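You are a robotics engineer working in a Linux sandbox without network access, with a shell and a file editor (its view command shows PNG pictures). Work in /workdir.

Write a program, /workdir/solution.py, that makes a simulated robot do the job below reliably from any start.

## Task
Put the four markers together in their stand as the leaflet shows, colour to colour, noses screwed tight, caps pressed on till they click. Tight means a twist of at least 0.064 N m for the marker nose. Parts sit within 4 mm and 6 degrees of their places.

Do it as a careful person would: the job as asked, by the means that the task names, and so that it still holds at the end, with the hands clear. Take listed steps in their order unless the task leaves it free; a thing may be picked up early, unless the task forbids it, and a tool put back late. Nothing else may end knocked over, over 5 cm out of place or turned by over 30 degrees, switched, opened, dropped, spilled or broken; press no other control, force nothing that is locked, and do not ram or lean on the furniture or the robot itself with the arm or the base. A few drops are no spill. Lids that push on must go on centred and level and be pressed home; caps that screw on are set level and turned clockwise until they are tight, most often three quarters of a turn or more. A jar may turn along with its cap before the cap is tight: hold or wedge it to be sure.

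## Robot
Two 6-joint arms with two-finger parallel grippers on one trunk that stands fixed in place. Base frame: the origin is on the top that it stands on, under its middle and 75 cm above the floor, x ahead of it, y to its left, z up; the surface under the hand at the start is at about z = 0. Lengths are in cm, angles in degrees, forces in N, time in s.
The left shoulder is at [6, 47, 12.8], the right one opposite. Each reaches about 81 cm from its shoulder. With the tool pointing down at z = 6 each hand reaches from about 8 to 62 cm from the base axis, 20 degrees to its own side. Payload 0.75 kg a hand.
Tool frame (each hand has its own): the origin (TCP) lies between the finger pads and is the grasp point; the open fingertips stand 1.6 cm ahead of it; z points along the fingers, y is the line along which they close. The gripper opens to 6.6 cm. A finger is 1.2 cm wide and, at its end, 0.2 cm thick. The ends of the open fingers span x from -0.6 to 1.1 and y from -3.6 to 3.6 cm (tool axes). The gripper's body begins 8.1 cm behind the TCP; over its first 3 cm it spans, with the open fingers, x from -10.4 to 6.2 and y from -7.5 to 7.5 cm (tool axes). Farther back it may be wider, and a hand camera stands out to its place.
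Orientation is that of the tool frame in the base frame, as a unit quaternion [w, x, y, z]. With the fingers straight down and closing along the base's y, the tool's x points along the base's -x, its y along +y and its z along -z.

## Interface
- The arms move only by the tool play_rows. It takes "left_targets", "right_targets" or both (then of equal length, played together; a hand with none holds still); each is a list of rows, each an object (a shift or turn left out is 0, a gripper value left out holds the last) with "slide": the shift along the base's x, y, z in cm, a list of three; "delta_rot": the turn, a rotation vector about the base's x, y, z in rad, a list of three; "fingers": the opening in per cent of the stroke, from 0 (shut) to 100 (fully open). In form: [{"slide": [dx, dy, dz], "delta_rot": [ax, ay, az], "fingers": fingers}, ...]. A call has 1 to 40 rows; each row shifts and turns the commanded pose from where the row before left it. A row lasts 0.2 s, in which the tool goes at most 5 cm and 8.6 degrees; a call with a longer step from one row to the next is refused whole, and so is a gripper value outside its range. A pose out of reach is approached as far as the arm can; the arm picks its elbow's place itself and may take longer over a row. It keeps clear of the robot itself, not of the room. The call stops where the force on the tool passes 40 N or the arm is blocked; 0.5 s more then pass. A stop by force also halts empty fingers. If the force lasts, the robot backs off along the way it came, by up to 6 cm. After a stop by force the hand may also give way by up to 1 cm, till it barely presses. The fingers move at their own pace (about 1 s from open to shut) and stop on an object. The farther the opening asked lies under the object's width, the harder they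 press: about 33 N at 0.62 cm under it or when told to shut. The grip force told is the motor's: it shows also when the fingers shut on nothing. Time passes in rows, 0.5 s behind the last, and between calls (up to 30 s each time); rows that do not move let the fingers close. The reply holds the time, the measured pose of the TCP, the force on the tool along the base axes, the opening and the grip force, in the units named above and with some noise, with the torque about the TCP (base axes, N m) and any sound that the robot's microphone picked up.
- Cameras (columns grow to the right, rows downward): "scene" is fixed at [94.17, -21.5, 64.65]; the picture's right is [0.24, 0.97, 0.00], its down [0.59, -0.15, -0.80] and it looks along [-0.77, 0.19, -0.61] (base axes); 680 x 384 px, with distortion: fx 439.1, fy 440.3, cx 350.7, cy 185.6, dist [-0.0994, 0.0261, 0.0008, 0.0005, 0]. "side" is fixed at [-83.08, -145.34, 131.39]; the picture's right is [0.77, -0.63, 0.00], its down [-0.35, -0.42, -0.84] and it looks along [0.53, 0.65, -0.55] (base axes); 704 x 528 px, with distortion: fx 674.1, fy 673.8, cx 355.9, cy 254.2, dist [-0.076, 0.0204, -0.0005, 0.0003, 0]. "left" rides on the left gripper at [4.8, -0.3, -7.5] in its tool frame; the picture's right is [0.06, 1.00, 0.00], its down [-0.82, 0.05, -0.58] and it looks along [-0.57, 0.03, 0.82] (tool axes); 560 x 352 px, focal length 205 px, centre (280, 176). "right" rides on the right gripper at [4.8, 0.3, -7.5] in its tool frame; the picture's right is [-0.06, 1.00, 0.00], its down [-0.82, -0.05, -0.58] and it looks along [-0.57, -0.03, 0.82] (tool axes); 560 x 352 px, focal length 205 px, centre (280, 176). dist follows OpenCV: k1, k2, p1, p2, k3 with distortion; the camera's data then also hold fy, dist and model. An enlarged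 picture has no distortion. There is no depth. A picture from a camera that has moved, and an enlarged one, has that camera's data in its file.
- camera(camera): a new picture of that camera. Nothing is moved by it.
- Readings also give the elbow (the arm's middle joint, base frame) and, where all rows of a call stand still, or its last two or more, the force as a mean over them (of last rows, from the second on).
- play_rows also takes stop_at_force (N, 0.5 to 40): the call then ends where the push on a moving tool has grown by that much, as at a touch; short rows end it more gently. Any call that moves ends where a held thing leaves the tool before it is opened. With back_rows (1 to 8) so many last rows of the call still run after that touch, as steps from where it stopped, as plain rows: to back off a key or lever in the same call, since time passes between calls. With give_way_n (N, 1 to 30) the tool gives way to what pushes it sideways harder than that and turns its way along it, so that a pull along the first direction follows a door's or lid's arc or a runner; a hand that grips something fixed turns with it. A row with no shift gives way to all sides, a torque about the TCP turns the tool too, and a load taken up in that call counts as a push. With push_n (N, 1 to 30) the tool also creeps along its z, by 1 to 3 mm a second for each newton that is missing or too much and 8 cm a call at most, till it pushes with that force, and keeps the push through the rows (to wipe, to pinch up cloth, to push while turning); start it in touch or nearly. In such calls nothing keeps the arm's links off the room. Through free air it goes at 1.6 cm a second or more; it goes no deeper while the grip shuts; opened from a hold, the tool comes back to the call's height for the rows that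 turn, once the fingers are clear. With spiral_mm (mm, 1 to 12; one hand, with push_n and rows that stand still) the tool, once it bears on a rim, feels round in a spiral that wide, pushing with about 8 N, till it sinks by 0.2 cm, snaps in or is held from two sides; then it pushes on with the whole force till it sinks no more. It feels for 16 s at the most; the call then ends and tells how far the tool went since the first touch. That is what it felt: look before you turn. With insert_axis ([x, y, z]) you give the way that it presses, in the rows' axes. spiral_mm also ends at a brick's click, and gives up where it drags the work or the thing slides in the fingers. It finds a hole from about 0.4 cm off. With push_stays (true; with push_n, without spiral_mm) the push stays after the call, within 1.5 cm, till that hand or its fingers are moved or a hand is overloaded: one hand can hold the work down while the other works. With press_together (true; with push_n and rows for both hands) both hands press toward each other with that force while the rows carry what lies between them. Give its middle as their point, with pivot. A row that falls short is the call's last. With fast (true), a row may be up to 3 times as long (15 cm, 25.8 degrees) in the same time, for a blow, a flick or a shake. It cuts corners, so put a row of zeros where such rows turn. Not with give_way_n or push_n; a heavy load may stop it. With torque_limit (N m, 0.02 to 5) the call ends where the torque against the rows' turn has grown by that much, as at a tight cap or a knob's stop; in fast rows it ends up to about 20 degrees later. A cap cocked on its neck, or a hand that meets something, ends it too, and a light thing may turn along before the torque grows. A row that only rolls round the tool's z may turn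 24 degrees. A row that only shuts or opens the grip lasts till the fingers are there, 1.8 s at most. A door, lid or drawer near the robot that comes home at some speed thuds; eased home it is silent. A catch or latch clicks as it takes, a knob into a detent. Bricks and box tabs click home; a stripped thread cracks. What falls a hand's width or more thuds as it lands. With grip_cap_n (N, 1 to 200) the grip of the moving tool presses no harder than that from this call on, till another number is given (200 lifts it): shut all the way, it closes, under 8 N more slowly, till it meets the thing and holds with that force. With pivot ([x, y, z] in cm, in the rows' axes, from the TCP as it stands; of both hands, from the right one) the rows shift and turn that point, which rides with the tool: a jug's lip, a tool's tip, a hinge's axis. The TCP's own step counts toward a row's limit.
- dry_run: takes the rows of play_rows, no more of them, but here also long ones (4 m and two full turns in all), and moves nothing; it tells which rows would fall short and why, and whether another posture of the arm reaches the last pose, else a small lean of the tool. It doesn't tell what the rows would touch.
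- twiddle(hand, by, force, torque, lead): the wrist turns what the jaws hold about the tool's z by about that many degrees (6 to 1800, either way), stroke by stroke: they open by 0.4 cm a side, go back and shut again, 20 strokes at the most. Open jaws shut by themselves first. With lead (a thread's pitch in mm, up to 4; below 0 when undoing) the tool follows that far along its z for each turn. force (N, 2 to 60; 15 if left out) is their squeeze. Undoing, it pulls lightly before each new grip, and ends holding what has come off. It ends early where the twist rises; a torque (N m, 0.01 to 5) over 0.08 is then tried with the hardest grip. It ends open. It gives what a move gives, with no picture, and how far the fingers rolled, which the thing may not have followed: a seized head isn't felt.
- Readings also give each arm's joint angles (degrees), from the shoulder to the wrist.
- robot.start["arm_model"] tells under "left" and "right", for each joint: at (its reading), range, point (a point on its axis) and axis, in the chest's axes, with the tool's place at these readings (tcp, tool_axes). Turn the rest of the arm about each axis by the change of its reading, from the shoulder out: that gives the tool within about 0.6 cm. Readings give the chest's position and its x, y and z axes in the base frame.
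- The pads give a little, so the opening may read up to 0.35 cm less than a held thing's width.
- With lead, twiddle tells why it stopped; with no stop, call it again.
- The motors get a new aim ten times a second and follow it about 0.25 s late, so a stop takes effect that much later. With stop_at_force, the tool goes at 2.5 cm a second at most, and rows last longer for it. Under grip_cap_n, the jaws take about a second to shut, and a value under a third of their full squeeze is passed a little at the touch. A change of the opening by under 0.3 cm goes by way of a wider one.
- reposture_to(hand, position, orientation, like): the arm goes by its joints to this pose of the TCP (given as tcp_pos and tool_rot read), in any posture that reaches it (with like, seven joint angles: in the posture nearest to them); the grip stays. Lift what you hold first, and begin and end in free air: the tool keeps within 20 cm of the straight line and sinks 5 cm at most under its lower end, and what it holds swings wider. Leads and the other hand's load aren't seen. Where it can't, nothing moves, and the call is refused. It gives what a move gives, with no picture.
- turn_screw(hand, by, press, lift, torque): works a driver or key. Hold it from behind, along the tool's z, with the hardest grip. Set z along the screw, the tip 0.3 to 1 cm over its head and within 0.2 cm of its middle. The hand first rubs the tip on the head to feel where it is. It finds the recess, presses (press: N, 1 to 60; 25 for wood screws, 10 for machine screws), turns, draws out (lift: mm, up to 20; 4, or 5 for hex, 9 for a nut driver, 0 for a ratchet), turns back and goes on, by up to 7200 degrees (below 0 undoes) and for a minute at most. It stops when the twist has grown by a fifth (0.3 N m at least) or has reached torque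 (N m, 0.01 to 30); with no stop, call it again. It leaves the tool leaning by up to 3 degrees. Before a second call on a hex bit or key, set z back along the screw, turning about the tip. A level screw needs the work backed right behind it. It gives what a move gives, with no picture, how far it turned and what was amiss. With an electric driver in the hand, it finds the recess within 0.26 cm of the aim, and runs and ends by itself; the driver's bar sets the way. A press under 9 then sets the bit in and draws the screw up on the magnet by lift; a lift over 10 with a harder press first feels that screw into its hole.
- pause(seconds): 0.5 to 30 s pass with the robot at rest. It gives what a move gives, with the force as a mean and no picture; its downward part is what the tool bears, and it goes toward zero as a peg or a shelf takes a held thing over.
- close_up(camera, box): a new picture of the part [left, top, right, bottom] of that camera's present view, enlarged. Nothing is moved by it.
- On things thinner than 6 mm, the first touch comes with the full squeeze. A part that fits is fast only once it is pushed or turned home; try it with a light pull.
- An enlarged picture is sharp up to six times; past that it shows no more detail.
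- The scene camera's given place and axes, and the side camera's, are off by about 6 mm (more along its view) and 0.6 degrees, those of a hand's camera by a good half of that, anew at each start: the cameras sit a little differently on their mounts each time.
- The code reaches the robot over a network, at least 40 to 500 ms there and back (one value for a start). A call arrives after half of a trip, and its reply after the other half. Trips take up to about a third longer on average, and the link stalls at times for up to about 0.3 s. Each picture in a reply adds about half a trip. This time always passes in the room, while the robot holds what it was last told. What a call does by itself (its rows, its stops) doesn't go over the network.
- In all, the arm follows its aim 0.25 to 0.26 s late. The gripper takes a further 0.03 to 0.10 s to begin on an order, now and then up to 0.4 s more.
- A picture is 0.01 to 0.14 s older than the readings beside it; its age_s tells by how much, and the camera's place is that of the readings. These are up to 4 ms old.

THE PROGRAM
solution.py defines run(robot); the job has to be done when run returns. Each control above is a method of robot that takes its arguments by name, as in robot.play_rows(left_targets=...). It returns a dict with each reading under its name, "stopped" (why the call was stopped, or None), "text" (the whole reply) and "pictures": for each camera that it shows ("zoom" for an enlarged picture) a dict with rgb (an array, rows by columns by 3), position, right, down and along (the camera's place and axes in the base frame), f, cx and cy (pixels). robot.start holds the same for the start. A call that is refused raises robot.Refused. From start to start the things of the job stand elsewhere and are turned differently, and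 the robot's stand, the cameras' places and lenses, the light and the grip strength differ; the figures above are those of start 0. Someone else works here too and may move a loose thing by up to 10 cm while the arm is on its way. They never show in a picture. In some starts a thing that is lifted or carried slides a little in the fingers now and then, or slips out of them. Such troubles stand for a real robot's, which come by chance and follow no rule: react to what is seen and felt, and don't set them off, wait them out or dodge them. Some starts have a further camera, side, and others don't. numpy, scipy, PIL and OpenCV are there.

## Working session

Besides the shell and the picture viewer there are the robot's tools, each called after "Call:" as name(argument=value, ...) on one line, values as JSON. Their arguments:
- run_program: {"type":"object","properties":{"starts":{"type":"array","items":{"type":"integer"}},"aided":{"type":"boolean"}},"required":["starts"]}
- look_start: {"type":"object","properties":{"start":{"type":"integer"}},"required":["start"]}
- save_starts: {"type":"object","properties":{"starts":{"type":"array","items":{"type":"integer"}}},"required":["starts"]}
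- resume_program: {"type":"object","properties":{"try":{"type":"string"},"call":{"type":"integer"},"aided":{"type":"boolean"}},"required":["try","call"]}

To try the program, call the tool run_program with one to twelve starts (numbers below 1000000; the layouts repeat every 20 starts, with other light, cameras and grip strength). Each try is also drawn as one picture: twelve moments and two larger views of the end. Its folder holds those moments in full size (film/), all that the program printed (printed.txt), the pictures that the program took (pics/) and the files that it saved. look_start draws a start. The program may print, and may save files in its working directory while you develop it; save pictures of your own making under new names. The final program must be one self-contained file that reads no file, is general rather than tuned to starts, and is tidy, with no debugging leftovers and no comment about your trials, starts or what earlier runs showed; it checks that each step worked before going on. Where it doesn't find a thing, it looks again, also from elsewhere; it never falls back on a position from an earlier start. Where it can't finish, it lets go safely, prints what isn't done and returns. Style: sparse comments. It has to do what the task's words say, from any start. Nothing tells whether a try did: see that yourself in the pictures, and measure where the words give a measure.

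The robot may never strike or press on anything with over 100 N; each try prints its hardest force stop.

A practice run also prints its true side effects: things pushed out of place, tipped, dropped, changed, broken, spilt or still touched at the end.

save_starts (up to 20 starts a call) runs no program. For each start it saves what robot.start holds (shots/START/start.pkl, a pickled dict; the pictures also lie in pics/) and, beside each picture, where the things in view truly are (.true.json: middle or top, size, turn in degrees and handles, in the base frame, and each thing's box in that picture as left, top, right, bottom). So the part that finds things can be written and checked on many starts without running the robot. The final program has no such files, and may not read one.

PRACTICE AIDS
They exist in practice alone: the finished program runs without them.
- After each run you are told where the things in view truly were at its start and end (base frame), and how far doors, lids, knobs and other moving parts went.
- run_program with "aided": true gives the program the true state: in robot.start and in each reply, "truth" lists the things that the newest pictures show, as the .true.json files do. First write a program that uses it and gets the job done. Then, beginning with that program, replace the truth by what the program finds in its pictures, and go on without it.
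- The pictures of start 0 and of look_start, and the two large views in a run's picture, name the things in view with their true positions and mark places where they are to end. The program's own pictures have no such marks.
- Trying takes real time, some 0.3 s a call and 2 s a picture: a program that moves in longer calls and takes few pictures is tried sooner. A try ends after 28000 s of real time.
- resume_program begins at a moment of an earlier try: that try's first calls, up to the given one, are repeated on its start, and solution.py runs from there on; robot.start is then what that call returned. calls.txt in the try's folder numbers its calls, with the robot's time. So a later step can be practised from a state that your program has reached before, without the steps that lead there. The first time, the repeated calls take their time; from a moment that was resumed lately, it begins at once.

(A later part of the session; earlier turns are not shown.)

View /workdir/runs/032_start719/film.png

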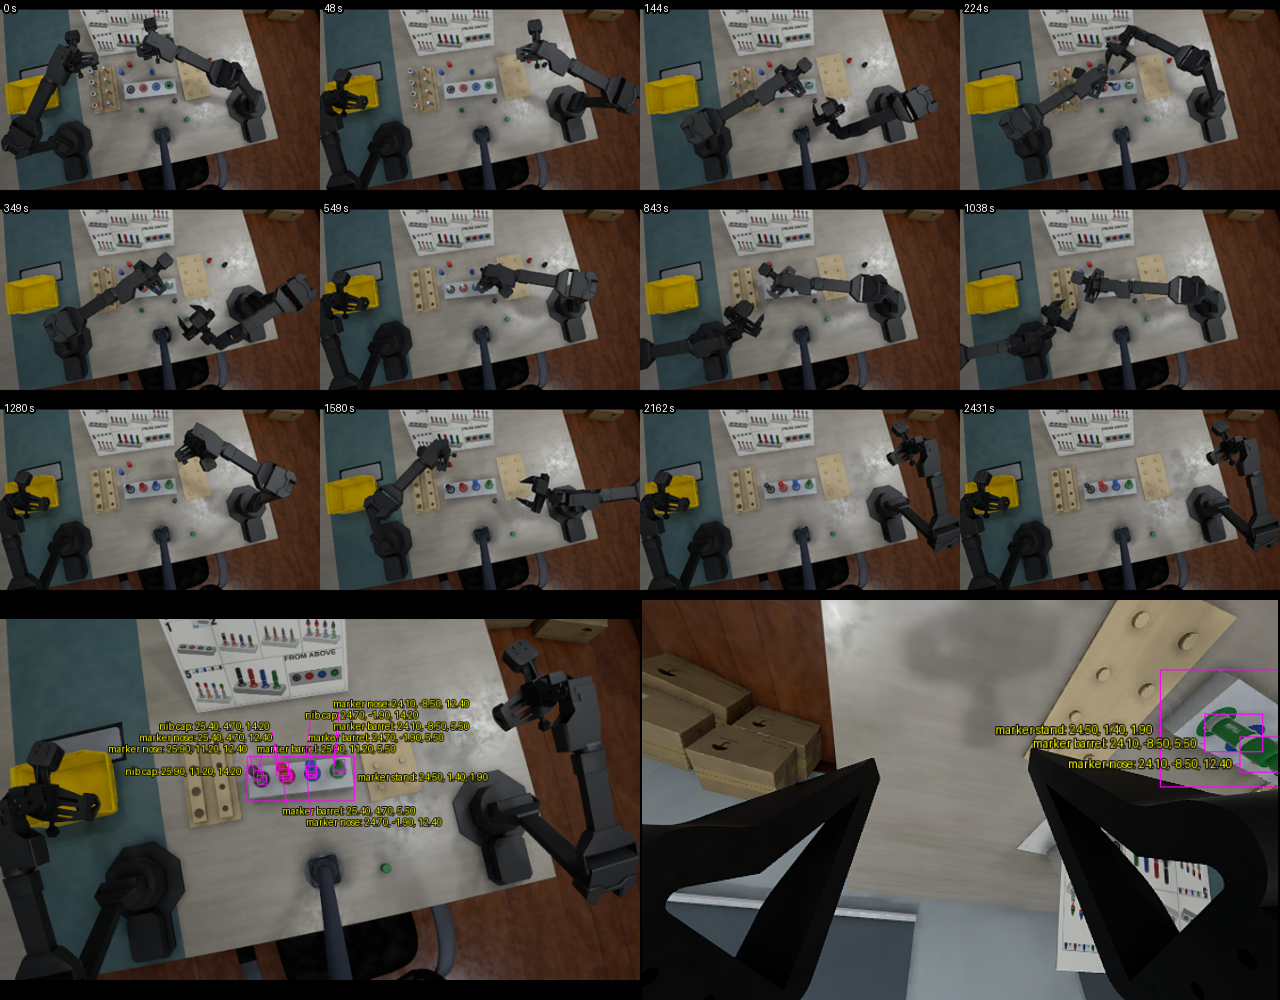

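```bash
cd /workdir; wc -l src/*.py; cat src/f_find.py src/j_survey.py
```

```text
   107 src/a_geom.py
   270 src/b_things.py
   327 src/c_arm.py
   101 src/d_view.py
   211 src/e_fit.py
   273 src/f_find.py
   131 src/h_room.py
   214 src/i_plan.py
   155 src/j_survey.py
   559 src/z_main.py
  2348 total


# ---------------------------------------------------------------- finding things by their colours

STEP = 0.4
DEEP = False  #D


def mosaic(views, tables, z, things):
    """The table from above: the median over the views, relative to the table's own colour."""
    grid = table_grid(STEP, z)
    P = grid.reshape(-1, 3)
    layers = np.full((len(views), len(P), 3), np.inf, np.float32)
    for layer, view in zip(layers, views):
        seen = view.sees(P, things)
        layer[seen] = view.sample(view.project(P[seen])) / tables[view.camera]
    layers.sort(0)
    n, i = np.isfinite(layers[..., 0]).sum(0), np.arange(len(P))
    median = (layers[np.maximum(n - 1, 0) // 2, i] + layers[np.minimum(n // 2, len(views) - 1), i]) / 2
    return grid, np.where(n[:, None] > 0, median, np.float32(1)).reshape(grid.shape)


def find_rectangle(grid, image, size, yaws, open_side=False):
    """Contrast, middle and yaw of the rectangle that is brightest against its surroundings."""
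    n = int((np.hypot(*size) / 2 + 2.5) / STEP)
    cells = np.dstack(np.meshgrid(np.arange(-n, n + 1), np.arange(-n, n + 1))) * STEP
    best = -np.inf, None, None
    for yaw in yaws:
        local = cells @ rot_z(yaw)[:2, :2]
        out = (np.abs(local) - np.array(size) / 2).max(-1)
        inner = np.clip(0.5 - out / STEP, 0, 1)
        frame = (1 - inner) * (out < 1.5) * ((local[..., 0] < size[0] / 2) | (not open_side))
        inner *= out > -3
        response = cv2.filter2D(image, -1, np.float32(inner / inner.sum() - frame / frame.sum()), borderType=cv2.BORDER_REPLICATE)
        if response.max() > best[0]:
            best = response.max(), grid.reshape(-1, 3)[response.argmax()], yaw
    return best


def find_easel(grid, top, views, things):
    pale = np.clip(np.log(top.min(-1) + 0.01), 0, 0.3)
    contrast, at, yaw = find_rectangle(grid, pale, (3, 42), np.arange(-50, 51, 1.5) * DEG, open_side=True)
    easel = Easel(at - 1.5 * level(yaw), yaw)
    share = refine([(v, None) for v in views], [(easel, ON_TABLE)], (10, 7, 5, 3, 3), things)[0][0]
    return easel if contrast > 0.05 and share > 0.3 else None


def find_boards(grid, top):
    """The rack, which is the darker of the two, and the peg board."""
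    wood = np.clip((np.log((top[..., 1] + 0.05) / (top[..., 2] + 0.05)) - 0.05) / 0.1, 0, 1)
    wood *= (top[..., 0] > top[..., 1]) & (top[..., 2] > 0.4)
    found = []
    for _ in range(2):
        contrast, at, yaw = find_rectangle(grid, wood, Board.SIZE, np.arange(-90, 90, 2) * DEG)
        if contrast > 0.3:
            on = Board(at, yaw, False).distance(grid) < 0.3
            found.append((np.median(top[on]), at, yaw))
            wood[on] = 0
    found.sort(key=lambda board: board[0])
    return [Board(at, yaw, rails=k < len(found) - 1 or shade < 0.9) for k, (shade, at, yaw) in enumerate(found)]


def find_backdrop(top):
    """For each of the COLOURS, where the table's surroundings are of that colour themselves."""
    wide = cv2.morphologyEx(np.uint8(tints(top) > 0.15), cv2.MORPH_OPEN, np.ones((13, 13), np.uint8))
    return cv2.dilate(wide, np.ones((9, 9), np.uint8))


class Votes:
    """For each pixel of a view and each of the COLOURS, how much it speaks for or against a part being there."""

    def __init__(self, view, table, things=(), backdrop=None):
        self.view = view
        tint = cv2.morphologyEx(tints(view.img / np.float32(table)), cv2.MORPH_CLOSE, np.ones((3, 3), np.uint8))
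        rays = view.rays(np.dstack(np.meshgrid(*(np.arange(1.5, n + 2, 4) for n in view.size))))
        Q = view.C + rays.reshape(-1, 3) * (view.C[2] / np.maximum(-rays[..., 2:], 0.02)).reshape(-1, 1)
        stands = [thing for thing in things if isinstance(thing, Stand)]
        bare = view.sees(Q, [thing for thing in things if thing not in stands and not isinstance(thing, Part)], margin=-4)
        plain = np.repeat(bare[:, None], 4, 1)
        if backdrop is not None:
            cell = np.round((Q[:, :2] - table_grid(STEP)[0, 0, :2]) / STEP).astype(int)
            on = np.all((cell >= 0) & (cell < backdrop.shape[1::-1]), 1)
            plain[on] &= backdrop[cell[on, 1], cell[on, 0]] == 0
            plain &= on[:, None]
            bare &= on
            for stand in stands:
                bare &= ~stand.blocks(view.C, Q)
        for stand in stands:
            on_top = stand.distance(view.C + (Q - view.C) * (1 - stand.TOP / view.C[2])) < 0.01
            plain[:, 3] &= on_top | ~stand.blocks(view.C, Q, 0.8)

        def full(mask):
            mask = cv2.resize(np.uint8(mask.reshape(*rays.shape[:2], -1)), None, fx=4, fy=4, interpolation=cv2.INTER_NEAREST)
            return np.atleast_3d(cv2.erode(mask, np.ones((5, 5), np.uint8)))[:view.size[1], :view.size[0]]

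        votes = tint * full(plain) - (1 - np.minimum(tint.sum(-1, keepdims=True), 1)) * full(bare)
        self.maps = dict(zip(COLOURS, np.ascontiguousarray(np.int16(100 * votes).transpose(2, 0, 1))))
        for stand in stands:
            for colour, ring in zip(stand.colours, stand.rings(Stand.RING + 0.3, 16)):
                self.explain(ring, colour, "black")
        for part in things:
            if isinstance(part, Part):
                self.explain(part.hull(0.25), part.colour)

    def only(self, colour):
        twin = copy.copy(self)
        twin.maps = {colour: self.maps[colour].copy()}
        return twin

    def explain(self, hull, *colours):
        """A known thing's colours speak for no other part, and it may hide any."""
        cover = self.view.cover(hull)
        for colour, votes in self.maps.items():
            votes[cover] = (np.minimum if colour in colours else np.maximum)(votes[cover], 0)

    def at(self, P, colour):
        uv = self.view.project(P)
        return self.view.sample(uv, self.maps[colour]) * self.view.inside(uv, 0) / 100


def tally(votes, poses):
    """For poses of one part: the votes for and against it in each view, in cm2 of its outline."""
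    P, A = poses[0].skin(0.5)
    o, R = np.array([p.o for p in poses]), np.array([p.R.T for p in poses])
    P, A = o[:, None] + P @ R, A @ R
    pro, contra = np.zeros((2, len(votes), len(poses)))
    for k, vote in enumerate(votes):
        value = np.maximum((A @ unit(vote.view.C - P.mean(1))[..., None])[..., 0], 0)
        value[value > 0] *= vote.at(P[value > 0], poses[0].colour)
        pro[k], contra[k] = np.maximum(value, 0).sum(1), np.maximum(-value, 0).sum(1)
    return pro, contra * poses[0].shape["plain"]


def judge(votes, part):
    """Support for the part's pose, counting its best view by half, and the share of the votes that agree."""
    pro, contra = tally(votes, [part])
    return (pro - contra).sum() - 0.5 * (pro - contra).max(initial=0), pro.sum() / max((pro + contra).sum(), 1e-6)


def likeliest(votes, poses):
    pro, contra = tally(votes, poses)
    return int((pro - contra).sum(0).argmax())


def place_part(votes, part, spot, floor, yaws=None):
    """The best of the part's resting poses about the spot: standing, or lying toward about one of the yaws."""
    def pose(x, y, yaw):
        xy = np.array([x, y])
        return part.standing(xy, floor) if yaws is None else part.lying(xy, yaw, floor)

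    def best(options):
        return options[likeliest(votes, [pose(*option) for option in options])]

    votes = [vote for vote in votes if np.abs(vote.at(spot + 2 * circle(6), part.colour)).max() > 0]
    x = np.r_[spot[:2], 0]
    if yaws is not None:
        x = best([np.r_[spot[:2] + t * part.length * level(yaw)[:2], yaw] for yaw in yaws for t in (0, -0.25, 0.25)])
    for step in (0.5, 0.5, 0.25, 0.25, 0.12, 0.06):
        turns = [0] if yaws is None else np.array([0, -2, 2]) * step / part.length
        x = best([x + d for d in itertools.product((0, -step, step), (0, -step, step), turns)])
    return pose(*x)


def peaks(votes, colour, z, count):
    grid = table_grid(STEP, z)
    total = cv2.GaussianBlur(sum(np.maximum(vote.at(grid, colour), -0.5) for vote in votes), (0, 0), 0.8)
    tops = (total >= cv2.dilate(total, np.ones((9, 9), np.uint8))) & (total > 0.6) & (TABLE_END.distance(grid) > 0)
    return list(grid[tops][np.argsort(-total[tops])[:count]])


def find_in_rack(votes, rack, wanted):
    """Those of the wanted barrels and cartridges that stand in the rack, where each kind has a row of its own."""
    shifts = np.array(list(itertools.product(np.arange(-0.9, 1, 0.3), np.arange(-0.6, 0.7, 0.3), [0]))) @ rack.R.T
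    orders = np.array(list(itertools.permutations(range(4))))
    best = -np.inf, []
    for kinds in itertools.permutations(KINDS[:2]):
        scores = np.zeros((2, 4, 4, len(shifts)))
        for row, slot, colour in np.ndindex(2, 4, 4):
            part = Part(kinds[row], COLOURS[colour])
            pro, contra = tally(votes, [part.moved(rack.slots[row, slot] + shift) for shift in shifts])
            scores[row, slot, colour] = (pro - 0.5 * contra).sum(0)
        totals = np.maximum(scores, 0)[:, range(4), orders].sum(2)
        k = totals.max(1).sum(0).argmax()
        parts = [Part(kinds[row], COLOURS[colour], rack.slots[row, slot] + shifts[k])
                 for row in range(2) for slot, colour in enumerate(orders[totals[row, :, k].argmax()])]
        best = max(best, (totals.max(1).sum(0)[k], parts), key=lambda option: option[0])
    found = []
    for part in sorted(best[1], key=lambda part: -judge(votes, part)[1]):
        score, share = judge(votes, part)
        note("  rack", part, "%.1f %.2f" % (score, share))  #D
        if part.key in wanted and score > 2 and share > 0.5:
            found.append(part)
            for vote in votes:
                vote.explain(part.hull(0.4), part.colour)
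    return found


def floors(boards, spot):
    """The heights of what a part near the spot may rest on."""
    out = {board: board.distance(spot * [1, 1, 0]) for board in boards}
    return [0.0] * int(min(out.values(), default=9) > -0.7) + [z for board in boards if out[board] < 0.7 for z in board.floors]


def find_loose(votes, colour, kinds, boards):
    """Parts of these kinds and this colour, standing or lying about, as far as the votes show them."""
    options = {kind: [] for kind in kinds}
    low, raised, high = (peaks(votes, colour, z, len(kinds) + 2) for z in (1.5, 4, 6))
    for part in (Part(kind, colour) for kind in kinds):
        places = [(spot, floor) for spot in low for floor in floors(boards, spot) if floor <= Board.TOP]
        places += [(spot, floor) for spot in raised for floor in floors(boards, spot) if floor > Board.TOP]
        lying = [place_part(votes, part, *place, np.arange(0, 360, 20) * DEG) for place in places]
        options[part.kind] += lying + [place_part(votes, part, pose.middle, pose.floor, [heading(-pose.axis)])
                                       for pose in lying if part.kind != "cap" and judge(votes, pose)[1] > 0.5]
        if part.tall:
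            places = [(spot, floor) for spot in low + high for floor in floors(boards, spot) if floor <= Board.TOP]
        options[part.kind] += [place_part(votes, part, *place) for place in places]

    def claim(order):
        """Each kind in turn takes the pose with the most support that is left."""
        left, total, found = [vote.only(colour) for vote in votes], 0, []
        for kind in order:
            ranked = [(*judge(left, part), part) for part in options[kind]]
            score, _, part = max((option for option in ranked if option[1] > 0.58), key=lambda option: option[0], default=(0, 0, None))
            if score > 3:
                total += score * (0.5 if part.tall else 1)
                found.append(part)
                for vote in left:
                    vote.explain(part.hull(0.3), colour)
        return total, found

    found = max(map(claim, itertools.permutations(kinds)), key=lambda option: option[0])[1]
    note("  loose", colour, [(p, [(judge(votes, o), o) for kind in kinds for o in options[kind]]) for p in found]) if DEEP else 0  #D
    for part, vote in itertools.product(found, votes):
        vote.explain(part.hull(0.3), colour)
    return found


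def match_held(votes, part, p, R):
    """The held part where the votes put it: it may have slid in the fingers or swung about the pinch."""
    pinch, ahead = p + R @ PINCH, np.cross(R[:, 1], part.axis)

    def pose(down, forth, swing):
        turn = rot(R[:, 1] * swing / part.length)
        return part.moved(pinch + turn @ (part.o - pinch + down * part.axis + forth * ahead), turn @ part.axis)

    x = np.zeros(3)
    for step in (0.5, 0.5, 0.5, 0.25, 0.25, 0.12):
        options = x + np.array(list(itertools.product((0, -step, step), (0, -step / 2, step / 2), (0, -step, step))))
        pro, contra = tally(votes, [pose(*option) for option in options])
        x = options[((pro - contra).sum(0) - np.abs(options) @ [0.4, 0.6, 0.4]).argmax()]
    return pose(*x)


def hollowness(view, cap, things):
    """How much darker the cap's foot end is than its side, and how well the view shows that end."""
    disc = cap.o + np.vstack([r * circle(12) for r in (0.25, 0.5, 0.7)]) @ cap.R.T
    toward = unit(view.C - cap.middle)
    around = circle(24) @ cap.R.T
    side = (cap.at(np.array([1.0, 2.0, 3.0]))[:, None] + cap.radius * around[around @ toward > 0.1]).reshape(-1, 3)
    facing = -toward @ cap.axis
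    if facing < 0.3 or len(side) == 0 or view.sees(np.vstack([disc, side]), things).mean() < 0.9:
        return 0.0, 0.0
    end, wall = (np.median(view.sample(view.project(P)).max(-1)) for P in (disc, side))
    return float(np.log((wall + 3) / (end + 3))), float(facing)


def ring_colours(views, tables, stand):
    shown = np.zeros((4, 4))
    for view in views:
        for k, ring in enumerate(stand.rings(1.8, 16)):
            seen = view.sees(ring, FIXTURES)
            shown[k] += tints(view.sample(view.project(ring[seen]))[None] / np.float32(tables[view.camera]))[0].sum(0)
    return [COLOURS[k] for k in max(itertools.permutations(range(4)), key=lambda order: shown[range(4), order].sum())]


# ---------------------------------------------------------------- surveying the table

# Tool poses from which the right hand overlooks the table (x, y, z, heading, lean); the left one mirrors them.
OVERVIEW = np.array([(25, -44, 27, 5, 10), (30, -40, 25, 75, 15), (40, -24, 26, 10, 15), (28, -27, 26, -5, 10),
                     (17, -22, 27, 10, 10), (22, -24, 26, 145, 0)])
UNKNOWN = Box([30, 0, 0], np.eye(3), [20, 45, 12])


class Surveyor(Planner):
    def __init__(self, robot):
        super().__init__(robot)
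        self.tables = {}                        # the table's colour in each camera
        self.backdrop = None

    def tour(self, arm, poses):
        """Pictures from those of the poses that the hand can get to."""
        views = []
        for x, y, z, yaw, lean in poses:
            try:
                self.go(arm, arm.solve([x, y, z], attitude(yaw * DEG, lean * DEG)), 6.6)
            except Trouble:
                continue
            views.append(self.look(arm.side))
        self.park(arm)
        return views

    def overview(self, arm, jitter=0.0):
        poses = OVERVIEW + jitter * self.random.uniform(-1, 1, OVERVIEW.shape) * [8, 10, 0, 60, 10]
        return list(poses * [1, arm.chain.sign, 1, arm.chain.sign, 1])

    def around_stand(self, arm):
        out = arm.radial(self.stand.o)
        for turn, short, z in ((60, 7, 19), (0, 10, 17), (-60, 7, 19)):
            yaw = out + turn * arm.chain.sign * DEG
            p = self.stand.o + level(out) * min(-short, 46 - arm.reach(self.stand.o)) - 2 * level(yaw)
            yield p[0], p[1], z, yaw / DEG, 0

    def glances(self):
        """Pictures in which to look for the stand, the handiest first."""
        yield self.look("scene", np.array([33.0, -4, 0]), 85)
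        yield self.look("scene", np.array([25.0, 2, 0]), 45)
        if "side" in self.robot.start["pictures"]:
            yield self.look("side", np.array([25.0, 2, 0]), 55)
        for arm in self.arms.values():
            yield from self.tour(arm, self.overview(arm))

    def first_survey(self):
        """Finds the stand, calibrates both arms on it, and finds everything else."""
        self.keep_out = [UNKNOWN]
        for arm in self.arms.values():
            self.park(arm)
        for glance in self.glances():
            self.stand = find_stand(glance, FIXTURES)
            if self.stand is None:
                continue
            views = [view for arm in self.arms.values() for view in self.tour(arm, self.overview(arm) + list(self.around_stand(arm)))]
            for spread in (8, 1):
                sightings = [sight_stand(view, self.stand, spread) for view in views]
                sightings = calibrate(self.arms, self.stand, list(filter(None, sightings)))
                for view in views:
                    view.update()
            if min(sum(sighting[0].camera == side for sighting in sightings) for side in SIDES) >= 3:
                return self.survey(views)
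            for arm in self.arms.values():
                arm.cal = np.zeros(18)
        raise Trouble("the stand was not found")

    def survey(self, views=(), doubted=None):
        """Finds the stand, the furniture and all loose parts anew; looks from elsewhere while something is missing."""
        views = list(views)
        self.keep_out = [UNKNOWN]
        for jitter in (0, 1, 1):
            if jitter or not views:
                views = views[-10:]
                for arm in self.arms.values():
                    views += [] if arm.load else self.tour(arm, self.overview(arm, jitter))
            scene = self.look("scene", np.array([33.0, -4, 0]), 85)
            if views and self.locate_stand(views, scene) and self.take_stock([scene] + views, doubted):
                break
        self.keep_out = []

    def locate_stand(self, views, scene):
        old = self.stand
        guesses = itertools.chain([copy.copy(old)], (find_stand(view, FIXTURES) for view in [scene] + views))
        for guess in filter(None, guesses):
            if guess.R[:, 0] @ old.R[:, 0] < 0:
                guess = Stand(guess.o + 2 * Stand.ASIDE * guess.R[:, 1], heading(-guess.R[:, 0]))
            self.stand, guess.colours = guess, old.colours
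            self.square_up()
            share = refine([(view, None) for view in views], [(guess, ON_TABLE)], (10, 7, 5, 3, 3), self.screens())[0][0]
            note("stand", guess.o, heading(guess.R[:, 0]) / DEG, share)  #D
            self.stand = guess if share > 0.55 else old
            self.square_up()
            if self.stand is guess:
                refine([(scene, stiffness(0.8, 0.8))], [(guess, None)], (6, 4, 3, 2, 2), self.screens())
                return True
        return False

    def screens(self):
        return FIXTURES + [self.parts[key] for key in self.fitted]

    def votes(self, view, skip=()):
        things = [self.easel, self.stand] + FIXTURES + list(self.parts.values())
        return Votes(view, self.tables[view.camera], [thing for thing in things if thing not in skip], self.backdrop)

    def near_votes(self, view):
        """Votes for a part over the stand, in front of whatever else there is."""
        return Votes(view, self.tables[view.camera], [self.stand] + list(self.parts.values()))

    def missing(self):
        held = [arm.load.key for arm in self.arms.values() if arm.load]
        return [key for key in itertools.product(KINDS, COLOURS) if key not in self.parts and key not in held]

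    def confirm(self, votes, parts):
        """Takes those of the missing parts to be where they were last seen, against which the votes do not speak."""
        for part in parts:
            pro, contra = tally(votes, [part])
            if part.key in self.missing() and contra.sum() <= 0.4 * pro.sum():
                self.parts[part.key] = part
                for vote in votes:
                    vote.explain(part.hull(0.3), part.colour)

    def search_rack(self, votes, wanted):
        for board in self.boards:
            if board.rails and any(Part(*key).tall for key in wanted):
                self.parts.update({part.key: part for part in find_in_rack(votes, board, wanted)})

    def take_stock(self, views, doubted=None):
        """Finds furniture and loose parts in the views; False if a part is missing."""
        screens = self.screens() + [self.stand]
        if not self.tables:
            spots = table_grid(2, 0, (10, -38), (44, 14)).reshape(-1, 3)
            for camera in ("scene",) + SIDES:
                shown = [view.sample(view.project(spots[view.sees(spots, screens)])) for view in views if view.camera == camera]
                self.tables[camera] = np.median(np.vstack(shown), 0)
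            self.stand.colours = ring_colours(views, self.tables, self.stand)
        grid, top = mosaic(views, self.tables, Board.TOP, screens)
        self.easel = find_easel(grid, top, views, screens) or self.easel
        boards = find_boards(grid, top)
        self.boards = boards if len(boards) >= len(self.boards) else self.boards
        self.backdrop = find_backdrop(top)
        before = [self.parts.pop(key) for key in list(self.parts) if key not in self.fitted]
        votes = [self.votes(view) for view in views]
        self.search_rack(votes, [key for key in self.missing() if key != doubted])
        self.confirm(votes, [part for part in before if part.key != doubted])
        for colour in COLOURS:
            kinds = [kind for kind, other in self.missing() if other == colour]
            for part in find_loose(votes, colour, kinds, self.boards) if kinds else []:
                self.parts[part.key] = part
        self.search_rack(votes, self.missing())
        self.confirm(votes, before)
        note("stock", self.easel.o, [b.middle for b in self.boards], self.missing(), [(str(p), p.middle.round(1).tolist()) for p in self.parts.values() if p not in before and (before or not p.upright)])  #D
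        return not self.missing()
```

```bash
cd /workdir; cat src/z_main.py
```

```text
# ---------------------------------------------------------------- the job

TURNS, LEAD = 3, 0.2                            # the nose's thread
TIGHT = 0.14                                    # N m as felt: the 0.064 asked for, and a margin for the noise in it
TRIES = 6                                       # for each part
IN_SOCKET = stiffness([0.07, 0.07, 0.02], 0.1)
LYING = stiffness([0.3, 0.3, 0.15], [0.7, 0.7, 5])


class Job(Surveyor):
    def __init__(self, robot):
        super().__init__(robot)
        self.done = set()
        self.tight = set()
        self.tries = dict.fromkeys(itertools.product(KINDS, COLOURS), 0)
        self.trouble = None
        self.known_ends = []                    # parts that were set down, and so lie a known way round

    # ------------------------------------------------------------ looking closely

    def follow_stand(self, views, others=()):
        """Fits the cameras and the stand to each other."""
        old, things = copy.copy(self.stand), self.screens() + list(others)
        cameras = [(view, stiffness(0.25, 0.35)) for view in views]
        shifts = [ring_shift(view, old, things) for view in views]
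        share = refine(cameras, [(self.stand, ON_TABLE)], (14, 10, 7, 5, 3, 3), things, shifts)[0][0]
        note("  stand", np.round(share, 2), self.stand.o - old.o, np.linalg.norm(shifts, axis=1))  #D
        if share < 0.65:
            self.stand = old
            raise Trouble("the stand is not where it was")
        self.square_up()

    def sight(self, arm, part):
        """The part as the hand's camera finds it from close by, in the arm's own reckoning."""
        view = self.look(arm.side, part.at(0.6 * part.length), 18 if part.key in self.fitted else part.length + 6)
        seen = self.sight_fitted(view, part.key) if part.key in self.fitted else self.sight_loose(view, part)
        return seen.into(*view.tool).out_of(*arm.pose())

    def sight_fitted(self, view, key):
        self.follow_stand([view])
        part = self.parts[key]
        seen = part.moved(part.o)
        share = refine([(view, None)], [(seen, IN_SOCKET)], (7, 5, 3, 3), self.things([part]))[0][0]
        note(" sight", part, seen.middle - part.middle, "share %.2f" % share)  #D
        return seen if share > 0.7 and not part.askew else part.moved(part.o)

    def match_loose(self, view, part, about):
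        """The share of the outline that matches, that of the votes that agree, and the pose found near the one given."""
        votes, starts, racked = [self.votes(view, [part])], [about], part.tall and part.upright
        leeway = stiffness(0.3, 0.5) if part.upright else LYING
        if not racked:
            starts.insert(0, place_part(votes, about, about.middle, about.floor, None if part.upright else [heading(about.axis)]))
        guesses = [start.moved(start.o + shift, start.axis) for start in starts for shift in [0, *(0.25 * circle(4))]]
        shares = [refine([(view, None)], [(guess, leeway)], (10, 7, 5, 3, 3, 3), self.things([part]))[0][0] for guess in guesses]
        seen = guesses[int(np.argmax([shares[0] + 0.05] + shares[1:]))]
        note(" sight", part, seen.middle - part.middle, seen.axis, "share %.2f agree %.2f" % (max(shares), judge(votes, seen)[1]), np.array(shares))  #D
        return max(shares), 1 if racked else judge(votes, seen)[1], seen

    def sight_loose(self, view, part):
        share, agree, seen = self.match_loose(view, part, part)
        cap = self.parts.get(("cap", part.colour))
        if part.kind == "nose" and cap and share < 0.65 and self.match_loose(view, part, cap.instead_of(part))[0] > share + 0.15:
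            self.parts.update({cap.key: cap.instead_of(part), part.key: part.instead_of(cap)})
            raise MixedUp("the %s was taken for the %s" % (cap, part))
        if share < 0.4 or agree < 0.4 or norm(seen.middle - part.middle) > 1.5:
            raise Trouble("the %s is not where it was" % part)
        return seen

    def find_top_end(self, part):
        """A lying part the right way round, by its outline from above."""
        eye = self.vantage(self.arms.values(), part.middle, part.at(np.linspace(0, part.length, 4)),
                           lambda yaw: 3 * (level(yaw) @ part.axis) ** 2, skip=[part], near=16, rises=(45, 58))
        if not eye:
            return part
        view = self.look(eye.side, part.middle, part.length + 8)
        (share, agree, _), (other, agree_other, seen) = (
            self.match_loose(view, part, part.lying(part.middle, heading(way * part.axis), part.floor)) for way in (1, -1))
        return part.lying(seen.middle, heading(seen.axis), part.floor) if other + agree_other > share + agree else part

    def find_open_end(self, cap):
        """A lying cap the right way round: its open end shows dark, and failing that it is the one nearer the board."""
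        ends, hollow = [cap, cap.reversed()], []
        for end in ends:
            eye = self.vantage(self.arms.values(), end.o, end.at(np.array([-0.1, -0.5])),
                               lambda yaw: (wrap(yaw - heading(end.axis)) / (18 * DEG)) ** 2, skip=[cap], near=16)
            if eye:
                view = self.look(eye.side, cap.middle, 10)
                seen = place_part([self.votes(view, [cap])], end, end.middle, cap.floor, [heading(end.axis)])
                refine([(view, None)], [(seen, LYING)], (8, 6, 4, 3, 3), self.things([cap]))
                dark, shown = hollowness(view, seen, self.things([cap]))
                note(" end", end.o, dark, shown)  #D
            hollow.append(dark - 0.3 if eye and shown else 0)
        near = [min([board.distance(end.o) for board in self.boards], default=0) for end in ends]
        return ends[int(hollow[1] - hollow[0] + 0.1 * np.sign(near[0] - near[1]) > 0)]

    def measure(self, arm, eye):
        """Looks at the load over its mouth with both hands' cameras; returns where it has to go and how well it showed."""
        held = arm.held()
        mouth = self.mouth(held)
        own = self.look(arm.side, held.at(0.5), 14)
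        side = self.look(eye.side, (held.at(3) + mouth.o * [1, 1, 0] + UP) / 2, max(held.o[2] + 5, 16))
        self.follow_stand([own, side], [held])
        cameras = [(own, stiffness(0.15, 0.3)), (side, stiffness(0.15, 0.3))]
        column = [(self.stand, None)] + [(part, IN_SOCKET) for part in self.column(held.colour)]
        others = [part for part in self.screens() if part not in self.column(held.colour)]
        if len(column) > 1:
            shift = outline_shift(own, [thing for thing, _ in column], others + [held])
            note("  shift", shift @ own.R)  #D
            refine(cameras, column, (7, 5, 4, 3), others + [held], [shift])
        p, R = own.tool
        votes = [self.near_votes(own), self.near_votes(side)]
        guesses = [arm.load.out_of(p, R), match_held(votes, arm.load.out_of(p, R), p, R)]
        leeway = stiffness([0.2, 0.06, 0.2], [0.7, 2, 2], R, held.axis * grip_height(arm.load))
        fits = [refine([(own, None), (side, None)], [(guess, leeway)], (10, 8, 6, 4, 3), self.screens() + [self.stand])[0][0]
                for guess in guesses]
        note("  guesses", np.round(fits, 2), guesses[1].o - guesses[0].o)  #D
        seen = guesses[int(np.argmax(fits))]
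        shares = refine(cameras, [(seen, leeway)] + column, (4, 3, 3), others)[0]
        note("  align", np.round(shares, 2), "agree %.2f" % judge(votes, seen)[1], "slid", seen.into(*own.tool).o - arm.load.o, "tilt", seen.axis[:2] / DEG, "miss", seen.o - self.mouth(held).o, "tool", own.tool[0] - arm.pose()[0])  #D
        if shares[0] > 0.4:
            arm.load = seen.into(*own.tool)
        held, seen = arm.held(), arm.load.out_of(*own.tool)
        return held.moved(held.o + self.mouth(held).o - seen.o, turn_to(seen.axis, UP) @ held.axis), shares[0]

    def barrel_lifted(self, eye, nose):
        """Whether the held nose has drawn its barrel up by the thread, as told by the barrel's white bands."""
        barrel = self.column(nose.colour)[0]
        view = self.look(eye.side, barrel.at(6), 20)
        self.follow_stand([view], [nose])
        front = barrel.radius * np.array([level(heading(view.C - barrel.o) + a) for a in np.linspace(-0.7, 0.7, 7)])
        foot, collar = (np.median(view.sample(view.project(barrel.at(h + np.linspace(0, 0.9, 6))[:, None] + front)).min(-1)) for h in (4.3, 8.2))
        note("  lifted", foot, collar)  #D
        return collar < 0.5 * foot

    def inspect(self, key, eye=None):
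        """Checks from the side that the part is on its marker; notes its pose and returns its height over its seat."""
        part = self.parts.setdefault(key, self.seat(Part(*key)))
        top, favoured = part.at(part.length)[2], self.random.uniform(0, 2 * np.pi)
        middle = self.on_axis(part.colour, top / 2 + 1)
        try:
            eye = eye or self.vantage(self.arms.values(), part.at(part.length - 2), part.at(np.linspace(0.3, 1, 4) * part.length),
                                      lambda yaw: 0.3 * self.tries[key] * np.cos(yaw - favoured),
                                      skip=self.column(part.colour) + [part, self.stand])
        finally:
            self.fitted.discard(key)
            del self.parts[key]
        if eye is None:
            raise Trouble("no hand can look at the %s" % part)
        view = self.look(eye.side, middle, top + 6)
        self.follow_stand([view], [part])
        seen = self.match_fitted(view, self.seat(part))
        height = seen.o[2] - self.seat(part).o[2]
        self.parts[key] = seen
        self.fitted.add(key)
        return height

    def match_fitted(self, view, seat):
        """The pose of a part that is at its seat, somewhat above it, or cocked on its barrel."""
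        def fit(guess, shift, turn):
            leeway = stiffness([shift, shift, 0.25], turn)
            share = refine([(view, None)], [(guess, leeway)], (8, 6, 4, 3, 3), self.screens() + [self.stand])[0][0]
            return share - 0.04 * turn - 0.04 * abs(guess.o[2] - seat.o[2]), guess

        votes = [self.near_votes(view)]
        fits = [fit(seat.raised(dz), 0.07, 0.4) for dz in (0, 0.3, 0.6, 0.9, 1.4, 2.0, 2.6)]
        for tilt in np.array([7, 14, 21]) * DEG if seat.kind == "nose" else []:
            cocked = [seat.moved(seat.o + dz * UP, rot(tilt * hinge) @ UP) for hinge in circle(12) for dz in (0.5, 0.8)]
            fits.append(fit(cocked[likeliest(votes, cocked)], 0.18, 3.0))
        merit, seen = max(fits, key=lambda option: option[0])
        note(" inspect", seat, seen.o - seat.o, seen.axis[:2] / DEG, "merit %.2f agree %.2f" % (merit, judge(votes, seen)[1]))  #D
        shows_colour = judge(votes, seen)[1] > 0.5
        if not (merit > 0.62 if seat.kind == "cartridge" else merit > 0.55 and shows_colour):
            raise Trouble("the %s is not on its marker" % seat)
        return seen

    # ------------------------------------------------------------ taking and leaving

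    def approach(self, arm, part, load, spin, opening=None):
        """Looks at the part from close by and brings the open fingers around it; returns it as seen."""
        def around(it):
            return tool_pose(load, it.moved(it.at(grip_height(load)) - grip_height(load) * UP) if it.upright else it, spin)

        p, R = around(part)
        back = standoff(load)
        path = [arm.solve(p + away, R, margin=1.0) for away in (-back * R[:, 2], 0, 3.5 * UP)]
        self.make_room(arm, [q for q in path if q is not None])
        self.go(arm, path[0], opening or opening_for(part))
        seen = self.sight(arm, part)
        p, R = around(seen)
        arm.settle(p - (back - 1.8) * R[:, 2], R, 0.1, onward=R[:, 2])
        for _ in range(3):
            if not arm.slide(p, R, pace=0.8, rest=1) or arm.is_at(p, R, 0.22, onward=R[:, 2]):
                break
        note(" at grip", (arm.pose()[0] - p) @ R)  #D
        if arm.stopped or not arm.is_at(p, R, 0.45, onward=R[:, 2]):
            raise Trouble("the fingers did not get around the %s" % part)
        return seen

    @staticmethod
    def pinch(arm, part):
        if not -0.4 < arm.grip(0) - 2 * part.radius < 0.25:
            raise Trouble("the fingers did not close on the %s" % part)

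    def pick(self, part, arm, load, spin):
        note("pick", part, part.middle, arm.side, "lean %.0f spin %.0f" % (np.arctan2(-load.axis[0], -load.axis[2]) / DEG, spin / DEG))  #D
        seen = self.approach(arm, part, load, spin)
        self.pinch(arm, part)
        del self.parts[part.key]
        arm.load = seen.into(*arm.pose())
        arm.load.o[1] -= arm.load.at(grip_height(arm.load))[1]
        if not arm.slide(arm.pose()[0] + 3.5 * UP, pace=1.2):
            raise Trouble("the %s did not come free" % part)

    @staticmethod
    def let_go(arm, load):
        arm.load = None
        a = arm.pose()[0]  #D
        arm.grip(opening_for(load) - 0.2)
        note("   let go", arm.pose()[0] - a)  #D
        arm.resync()
        p, R = arm.pose()
        arm.slide(p - standoff(load) * R[:, 2], pace=1.5)

    @staticmethod
    def sink(arm, z, force, pace):
        """Lowers the load's foot to the height z or until it bears on something; returns by how much it is short."""
        for _ in range(3):
            short = arm.held().o[2] - z
            if short < 0.1:
                break
            free = arm.slide(arm.pose()[0] - short * UP, pace=pace, free=False, stop_at_force=force)
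            if arm.clicked or not free and arm.held().o[2] - z > short - 0.25:
                break
        note("  sink", "short %.2f" % (arm.held().o[2] - z), arm.stopped, arm.clicked, arm.reply[arm.side + "_force"])  #D
        return arm.held().o[2] - z

    def put_down(self, arm, rest, spin):
        note("put down", rest, rest.middle, rest.axis)  #D
        load, arm.clicked = arm.load, False
        p, R = tool_pose(load, rest, spin)
        self.make_room(arm, [arm.solve(p + 3.5 * UP, R, margin=1.0)])
        self.go(arm, arm.solve(p + 3.5 * UP, R, margin=1.0))
        arm.settle(p + 1.5 * UP, R, 0.3)
        self.sink(arm, rest.o[2] - 0.4, 4, 0.15)
        self.let_go(arm, load)
        self.parts[load.key] = rest
        self.known_ends.append(rest)

    def put_aside(self, arm):
        """Sets the load down on the free table, if possible where it can be taken up better."""
        held = arm.held()
        detour = self.detour(held, [(0, arm, arm.load, 0)])
        if detour:
            return self.put_down(arm, *detour[2:])
        for rest in self.spare_places(held, [arm]):
            way = self.best_spin(arm, arm.load, rest, 3.5)
            if way:
                return self.put_down(arm, rest, way[1])
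        raise Trouble("there is no place to set the %s down" % held)

    def fetch(self, key):
        """Takes the part up so that it can go into the stand, if need be by way of a spare place."""
        part = self.parts[key]
        if not part.upright and part not in self.known_ends:
            self.parts[key] = self.find_open_end(part) if part.kind == "cap" else self.find_top_end(part)
        for last in (False, False, True):
            part = self.parts[key]
            grips = self.grips(part)
            direct = self.direct(grips, [part])
            limit = direct[0] - 3 if direct else np.inf
            detour = self.detour(part, grips, limit) if grips and limit > 7 and not last else None
            if direct and not detour:
                self.pick(part, *direct[1:])
                return direct[1]
            if not detour:
                break
            _, (_, arm, load, spin), rest, spin_there = detour
            self.pick(part, arm, load, spin)
            self.put_down(arm, rest, spin_there)
        raise Trouble("no hand can take the %s to the stand" % part)

    # ------------------------------------------------------------ putting in

    @staticmethod
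    def enter(arm, goal, tolerance):
        """Steers the load's foot down through the goal, or until it bears on something; returns how deep it got."""
        for attempt in range(6):
            miss = goal - arm.held().o
            for _ in range(5):
                if miss[2] < -0.42:
                    arm.nudge(0.8 * miss, [min(0.35, -miss[2] - 0.2)])
                    miss = goal - arm.held().o
            note("   over", miss * 10)  #D
            if norm(miss[:2]) < tolerance + 0.01 * attempt or attempt == 5:
                break
            arm.nudge(0.8 * miss, [-(1.7 + miss[2]) / 2] * 2 + [0.35] * 2)
        depth = miss[2]
        for _ in range(3):
            free = arm.nudge(np.zeros(3), [0.12] * max(int((0.65 - depth) / 0.12), 2), stop_at_force=4)
            depth = goal[2] - arm.held().o[2]
            note("   enter", (goal - arm.held().o) * 10, arm.stopped, arm.reply[arm.side + "_force"])  #D
            if depth > (0.25 if free else -0.12):
                break
        return depth

    def drive_home(self, arm, eye, aim, depth, bumps):
        """Takes the load from its mouth down to where it is let go; False if it bears on the rim or sticks."""
        load = arm.load
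        z = aim.o[2] + self.release(load).o[2] - self.mouth(load).o[2]
        if load.kind == "nose":
            arm.push(4, 3)
            if depth > 0.14:
                return True
            aim, shown = self.measure(arm, eye)
            return shown > 0.4 and aim.o[2] - arm.held().o[2] > 0.09 - 0.12 * bumps
        if depth < 0.25:
            return False
        if load.kind != "cap":
            return self.sink(arm, z - 0.05, 6, 0.4) < 0.55
        if self.sink(arm, z - 0.2, 5, 0.15) > 1.2:
            return False
        self.press(arm)
        return True

    @staticmethod
    def press(arm):
        for push in (9, 14, 20):
            arm.push(push, 8)
            note("  press", push, arm.clicked)  #D
            if arm.clicked:
                break
        arm.ease_off()

    def post_eye(self, eye, aim, spin, busy, used):
        """Sends the free hand to watch the mouth from across the holder's view, and not from the headings used."""
        def bias(yaw):
            return 4 * np.cos(yaw - spin) ** 2 + sum(3 * max(1 - abs(wrap(yaw - old)) / (45 * DEG), 0) for old in used)

        shown = (aim.at(np.array([-1, 0.1, HOVER + 0.3]))[:, None] + 1.2 * circle(4)).reshape(-1, 3)
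        if not self.vantage([eye], aim.o, shown, bias, busy, self.column(aim.colour) + [self.stand]):
            raise Trouble("the %s hand cannot watch the %s go in" % (eye.side, aim))
        used.append(heading(aim.o - eye.camera_pose(eye.q)[0]))

    def insert(self, arm):
        """Puts the load into or onto its marker and lets go; returns the arm that watched."""
        way = self.way_in(arm, arm.load)
        if way is None:
            self.put_aside(arm)
            return self.insert(self.fetch(self.known_ends[-1].key))
        spin, eye, aim, gap = way[1], self.partner(arm), self.mouth(arm.load), self.first_hover(arm.load)
        note("insert", aim, aim.o, "spin %.0f" % (spin / DEG))  #D
        busy = [arm.solve(*tool_pose(arm.load, at, spin), margin=1.0) for at in (aim.raised(gap), aim, self.release(arm.load))]
        busy, used, bumps, doubts = [q for q in busy if q is not None], [], 0, 0
        self.make_room(arm, busy)
        self.go(arm, busy[0])
        arm.clicked = False
        for _ in range(13):
            if bumps // 2 + doubts == len(used):
                self.post_eye(eye, aim, spin, busy, used)
            arm.settle(*tool_pose(arm.load, aim.raised(gap), spin), 0.15 if gap == HOVER else 0.5, tip=arm.load.o)
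            seen_aim, shown = self.measure(arm, eye)
            if shown < (0.66, 0.58, 0.5, 0.4)[doubts]:
                doubts += 1
                if doubts > 3:
                    raise Trouble("the %s is not in the fingers as it should be" % arm.load)
                continue
            low, gap, aim, held = gap == HOVER, HOVER, seen_aim, arm.held()
            if not low or angle(held.axis, aim.axis) > (2 + bumps / 2) * DEG or norm((held.o - aim.o)[:2]) > 0.4:
                continue
            feel = 0.07 * (bumps > 2) * level(2.2 * bumps)
            depth = self.enter(arm, aim.o + feel, 0.12 if held.kind == "cap" else 0.05)
            home = self.drive_home(arm, eye, aim, depth, bumps)
            if not home:
                arm.slide(arm.pose()[0] + UP * (aim.o[2] + HOVER + 0.4 - arm.held().o[2]), pace=1.0)
                if held.kind == "nose" and self.barrel_lifted(eye, arm.held()):
                    home = self.sink(arm, aim.o[2] - 0.3, 4, 0.3) < 0.7
            if home:
                self.let_go(arm, arm.load)
                return eye
            bumps += 1
            if held.kind == "cap" and bumps == 2:
                arm.load = arm.load.reversed()
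                raise Trouble("the %s is the wrong way up" % held)
        raise Trouble("the %s does not go in" % arm.load)

    # ------------------------------------------------------------ screwing

    @staticmethod
    def swing(arm, centre, by, step, **options):
        """Turns the hand clockwise about the upright through centre; returns how far it got."""
        p, R = arm.pose()
        if R[2, 2] < -0.99:
            arm.roll(by, step, **options)
        else:
            turns = [rot_z(-a) for a in np.linspace(0, by, int(abs(by) / (min(step, 7.5) * DEG)) + 2)[1:]]
            path = [arm.solve(centre + turn @ (p - centre), turn @ R, margin=0.5) for turn in turns]
            arm.follow(list(itertools.takewhile(lambda q: q is not None, path)), free=not options, **options)
        return by / 2 + wrap(heading(R[:, 1]) - heading(arm.pose()[1][:, 1]) - by / 2)

    def screw(self, nose):
        """Runs the nose down its thread and tightens it; True if the twist rose to TIGHT twice.

        The barrel would turn along, so it is pushed down and wedged sideways in its socket, harder from stroke to stroke."""
        high = nose.o[2] - self.seat(nose).o[2]
        thread = min(high / LEAD + 1.2, TURNS + 0.3) * 2 * np.pi
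        arm, load, first, last = self.strokes(nose.moved(nose.o))
        spin, turned = (first + last) / 2, 0.0
        outward = self.stand.R[:, 0] @ level(arm.radial(nose.o))
        along = self.stand.R[:, 0] * np.copysign(1, outward)
        softness = (1 + 15 * outward ** 2) ** -0.5      # the arm gives four times as much sideways as outward
        note("screw", nose, arm.side, "lean %.0f" % (np.arctan2(-load.axis[0], -load.axis[2]) / DEG), first / DEG, last / DEG)  #D
        sweep = [arm.solve(*tool_pose(load, nose.moved(nose.o), a), margin=1.0) for a in np.linspace(first, last, 9)]
        self.make_room(arm, [q for q in sweep if q is not None])
        seen = self.approach(arm, nose, load, spin, 5.6 if nose.askew else None)
        if nose.askew:
            self.pinch(arm, nose)
            arm.grip(opening_for(nose))

        def stroke(span, step, push, wedge=0.0):
            nonlocal spin, turned
            span = min(first - last, span)
            start, at = (first + last + span) / 2, seen.raised(-high * min(turned / thread, 1))
            self.swing(arm, at.o, spin - start, 23)
            if not arm.is_at(*tool_pose(load, at, start), 0.12):
                arm.settle(*tool_pose(load, at, start), 0.1, tries=2)
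            self.pinch(arm, nose)
            pushing = arm.push(push, 3)
            if wedge:
                arm.shove(along * wedge, **pushing)
            gone = self.swing(arm, at.o, span, step, torque_limit=TIGHT, **pushing)
            on_collar = load.out_of(*arm.pose()).o[2] > at.o[2] - 1.3
            stopped = "torque" in (arm.stopped or "") and span - gone > 1.5 * step * DEG and on_collar
            note("  stroke", push, "%.1f" % wedge, "%.0f of %.0f" % (gone / DEG, span / DEG), stopped, "w %.2f" % arm.width, load.out_of(*arm.pose()).o - at.o, arm.reply[arm.side + "_force"], arm.reply.get(arm.side + "_ft_torque"), (arm.stopped or "")[:60])  #D
            if wedge and not arm.stopped:
                arm.shove(along * (0.5 - wedge))
            arm.ease_off()
            a = load.out_of(*arm.pose()).o - at.o  #D
            arm.grip(opening_for(nose))
            if abs((load.out_of(*arm.pose()).o - at.o - a)[2]) > 0.4: note("   PLUNGE", a, load.out_of(*arm.pose()).o - at.o)  #D
            arm.resync()
            spin, turned = start - gone, turned + max(gone, 20 * DEG)
            return stopped

        stops = 0
        while turned < thread and stops < 2:
            stops += stroke(max(thread + 20 * DEG - turned, 120 * DEG), 15, 8)
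        stops, effort = 0, 1.3
        while effort < 4.5 and stops < 2:
            if stroke(45 * DEG, 2, 14, 0.4 + effort * softness):
                stops += 1
            else:
                effort += 0.9
        self.let_go(arm, load)
        return stops == 2

    # ------------------------------------------------------------ the steps in their order

    def press_again(self, cap):
        grips = self.grips(cap, self.column(cap.colour))
        if not grips:
            raise Trouble("no hand can press the %s" % cap)
        _, arm, load, spin = grips[0]
        self.pinch(arm, self.approach(arm, cap, load, spin))
        arm.clicked = False
        self.press(arm)
        self.let_go(arm, load)

    def install(self, key):
        part, clicked = Part(*key), False
        if key in self.fitted or key in self.missing():
            height = self.inspect(key)
        else:
            holder = [arm for arm in self.arms.values() if arm.load and arm.load.key == key]
            eye = self.insert(holder[0] if holder else self.fetch(key))
            height, clicked = self.inspect(key, eye), self.partner(eye).clicked
        for _ in range(2):
            if part.kind == "nose" and (key not in self.tight or height > 0.22):
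                if self.screw(self.parts[key]):
                    self.tight.add(key)
                height = self.inspect(key)
        if part.kind == "cap" and (height > 0.25 or not clicked):
            self.press_again(self.parts[key])
            height = self.inspect(key)
        if height > (0.22 if part.kind == "nose" else 0.3):
            raise Trouble("the %s stands %.1f cm too high" % (part, height))
        self.done.add(key)

    def next_task(self):
        """The leaflet's order: all barrels, all cartridges, all noses, all caps; the far markers first."""
        for arm in self.arms.values():
            if arm.load and self.tries[arm.load.key] < TRIES:
                return arm.load.key
        for before, kind in zip((None,) + KINDS, KINDS):
            ready = [colour for colour in COLOURS if (kind, colour) not in self.done and self.tries[kind, colour] < TRIES
                     and (before is None or (before, colour) in self.done)]
            if ready:
                reach = self.arms["left"].reach
                return kind, min(ready, key=lambda colour: (self.tries[kind, colour] // 2, -reach(self.on_axis(colour, 0))))
        return None

    def withdraw(self, arm):
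        """Takes the hand out of whatever it was doing, and home."""
        arm.play([{}, {}])
        p, R = arm.pose()
        if arm.load:
            held = arm.held()
            over = norm((held.o - self.mouth(held).o)[:2]) < 1.5
            path = arm.line(p + UP * (max(self.mouth(held).o[2] + 2 - held.o[2], 1) if over else 3), step=1.0)
        else:
            arm.grip(max(arm.width, 4.0))
            path = arm.line(p - 6 * R[:, 2], step=1.0) if p[2] < 20 else None
        if path:
            arm.follow(path, 1.0)
        if arm.load and self.tries[arm.load.key] >= 3:
            self.put_aside(arm)
        self.park(arm)

    def attempt(self, step, *arguments):
        try:
            step(*arguments)
            return True
        except (Trouble, self.robot.Refused, np.linalg.LinAlgError) as trouble:
            note("TROUBLE", trouble)  #D
            self.trouble = trouble
            return False

    def clear_hands(self):
        for arm in sorted(self.arms.values(), key=lambda arm: arm.pose()[0][2] - 20 * bool(arm.load)):
            if not self.attempt(self.withdraw, arm):
                self.attempt(self.withdraw, arm)

    def work(self):
        self.first_survey()
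        while key := self.next_task():
            if not self.attempt(self.install, key):
                print("%s %s: %s" % (key[1], key[0], self.trouble))
                self.tries[key] += 1
                if isinstance(self.trouble, MixedUp):
                    continue
                for arm in self.arms.values():
                    arm.snags.append(arm.q)
                self.clear_hands()
                if key not in self.missing() or not self.attempt(self.inspect, key):
                    self.attempt(self.survey, (), key)


def run(robot):
    job = Job(robot)
    watch(job)  #D
    if not job.attempt(job.work):
        print("stopped:", job.trouble)
    job.clear_hands()
    for key in job.done - job.tight:
        if key[0] == "nose":
            print("the %s nose is down on its barrel, but the barrel spun before the full twist was felt" % key[1])
    left = ["%s %s" % key[::-1] for key in job.tries if key not in job.done]
    print("not done: " + ", ".join(left) if left else "all four markers are assembled")
```

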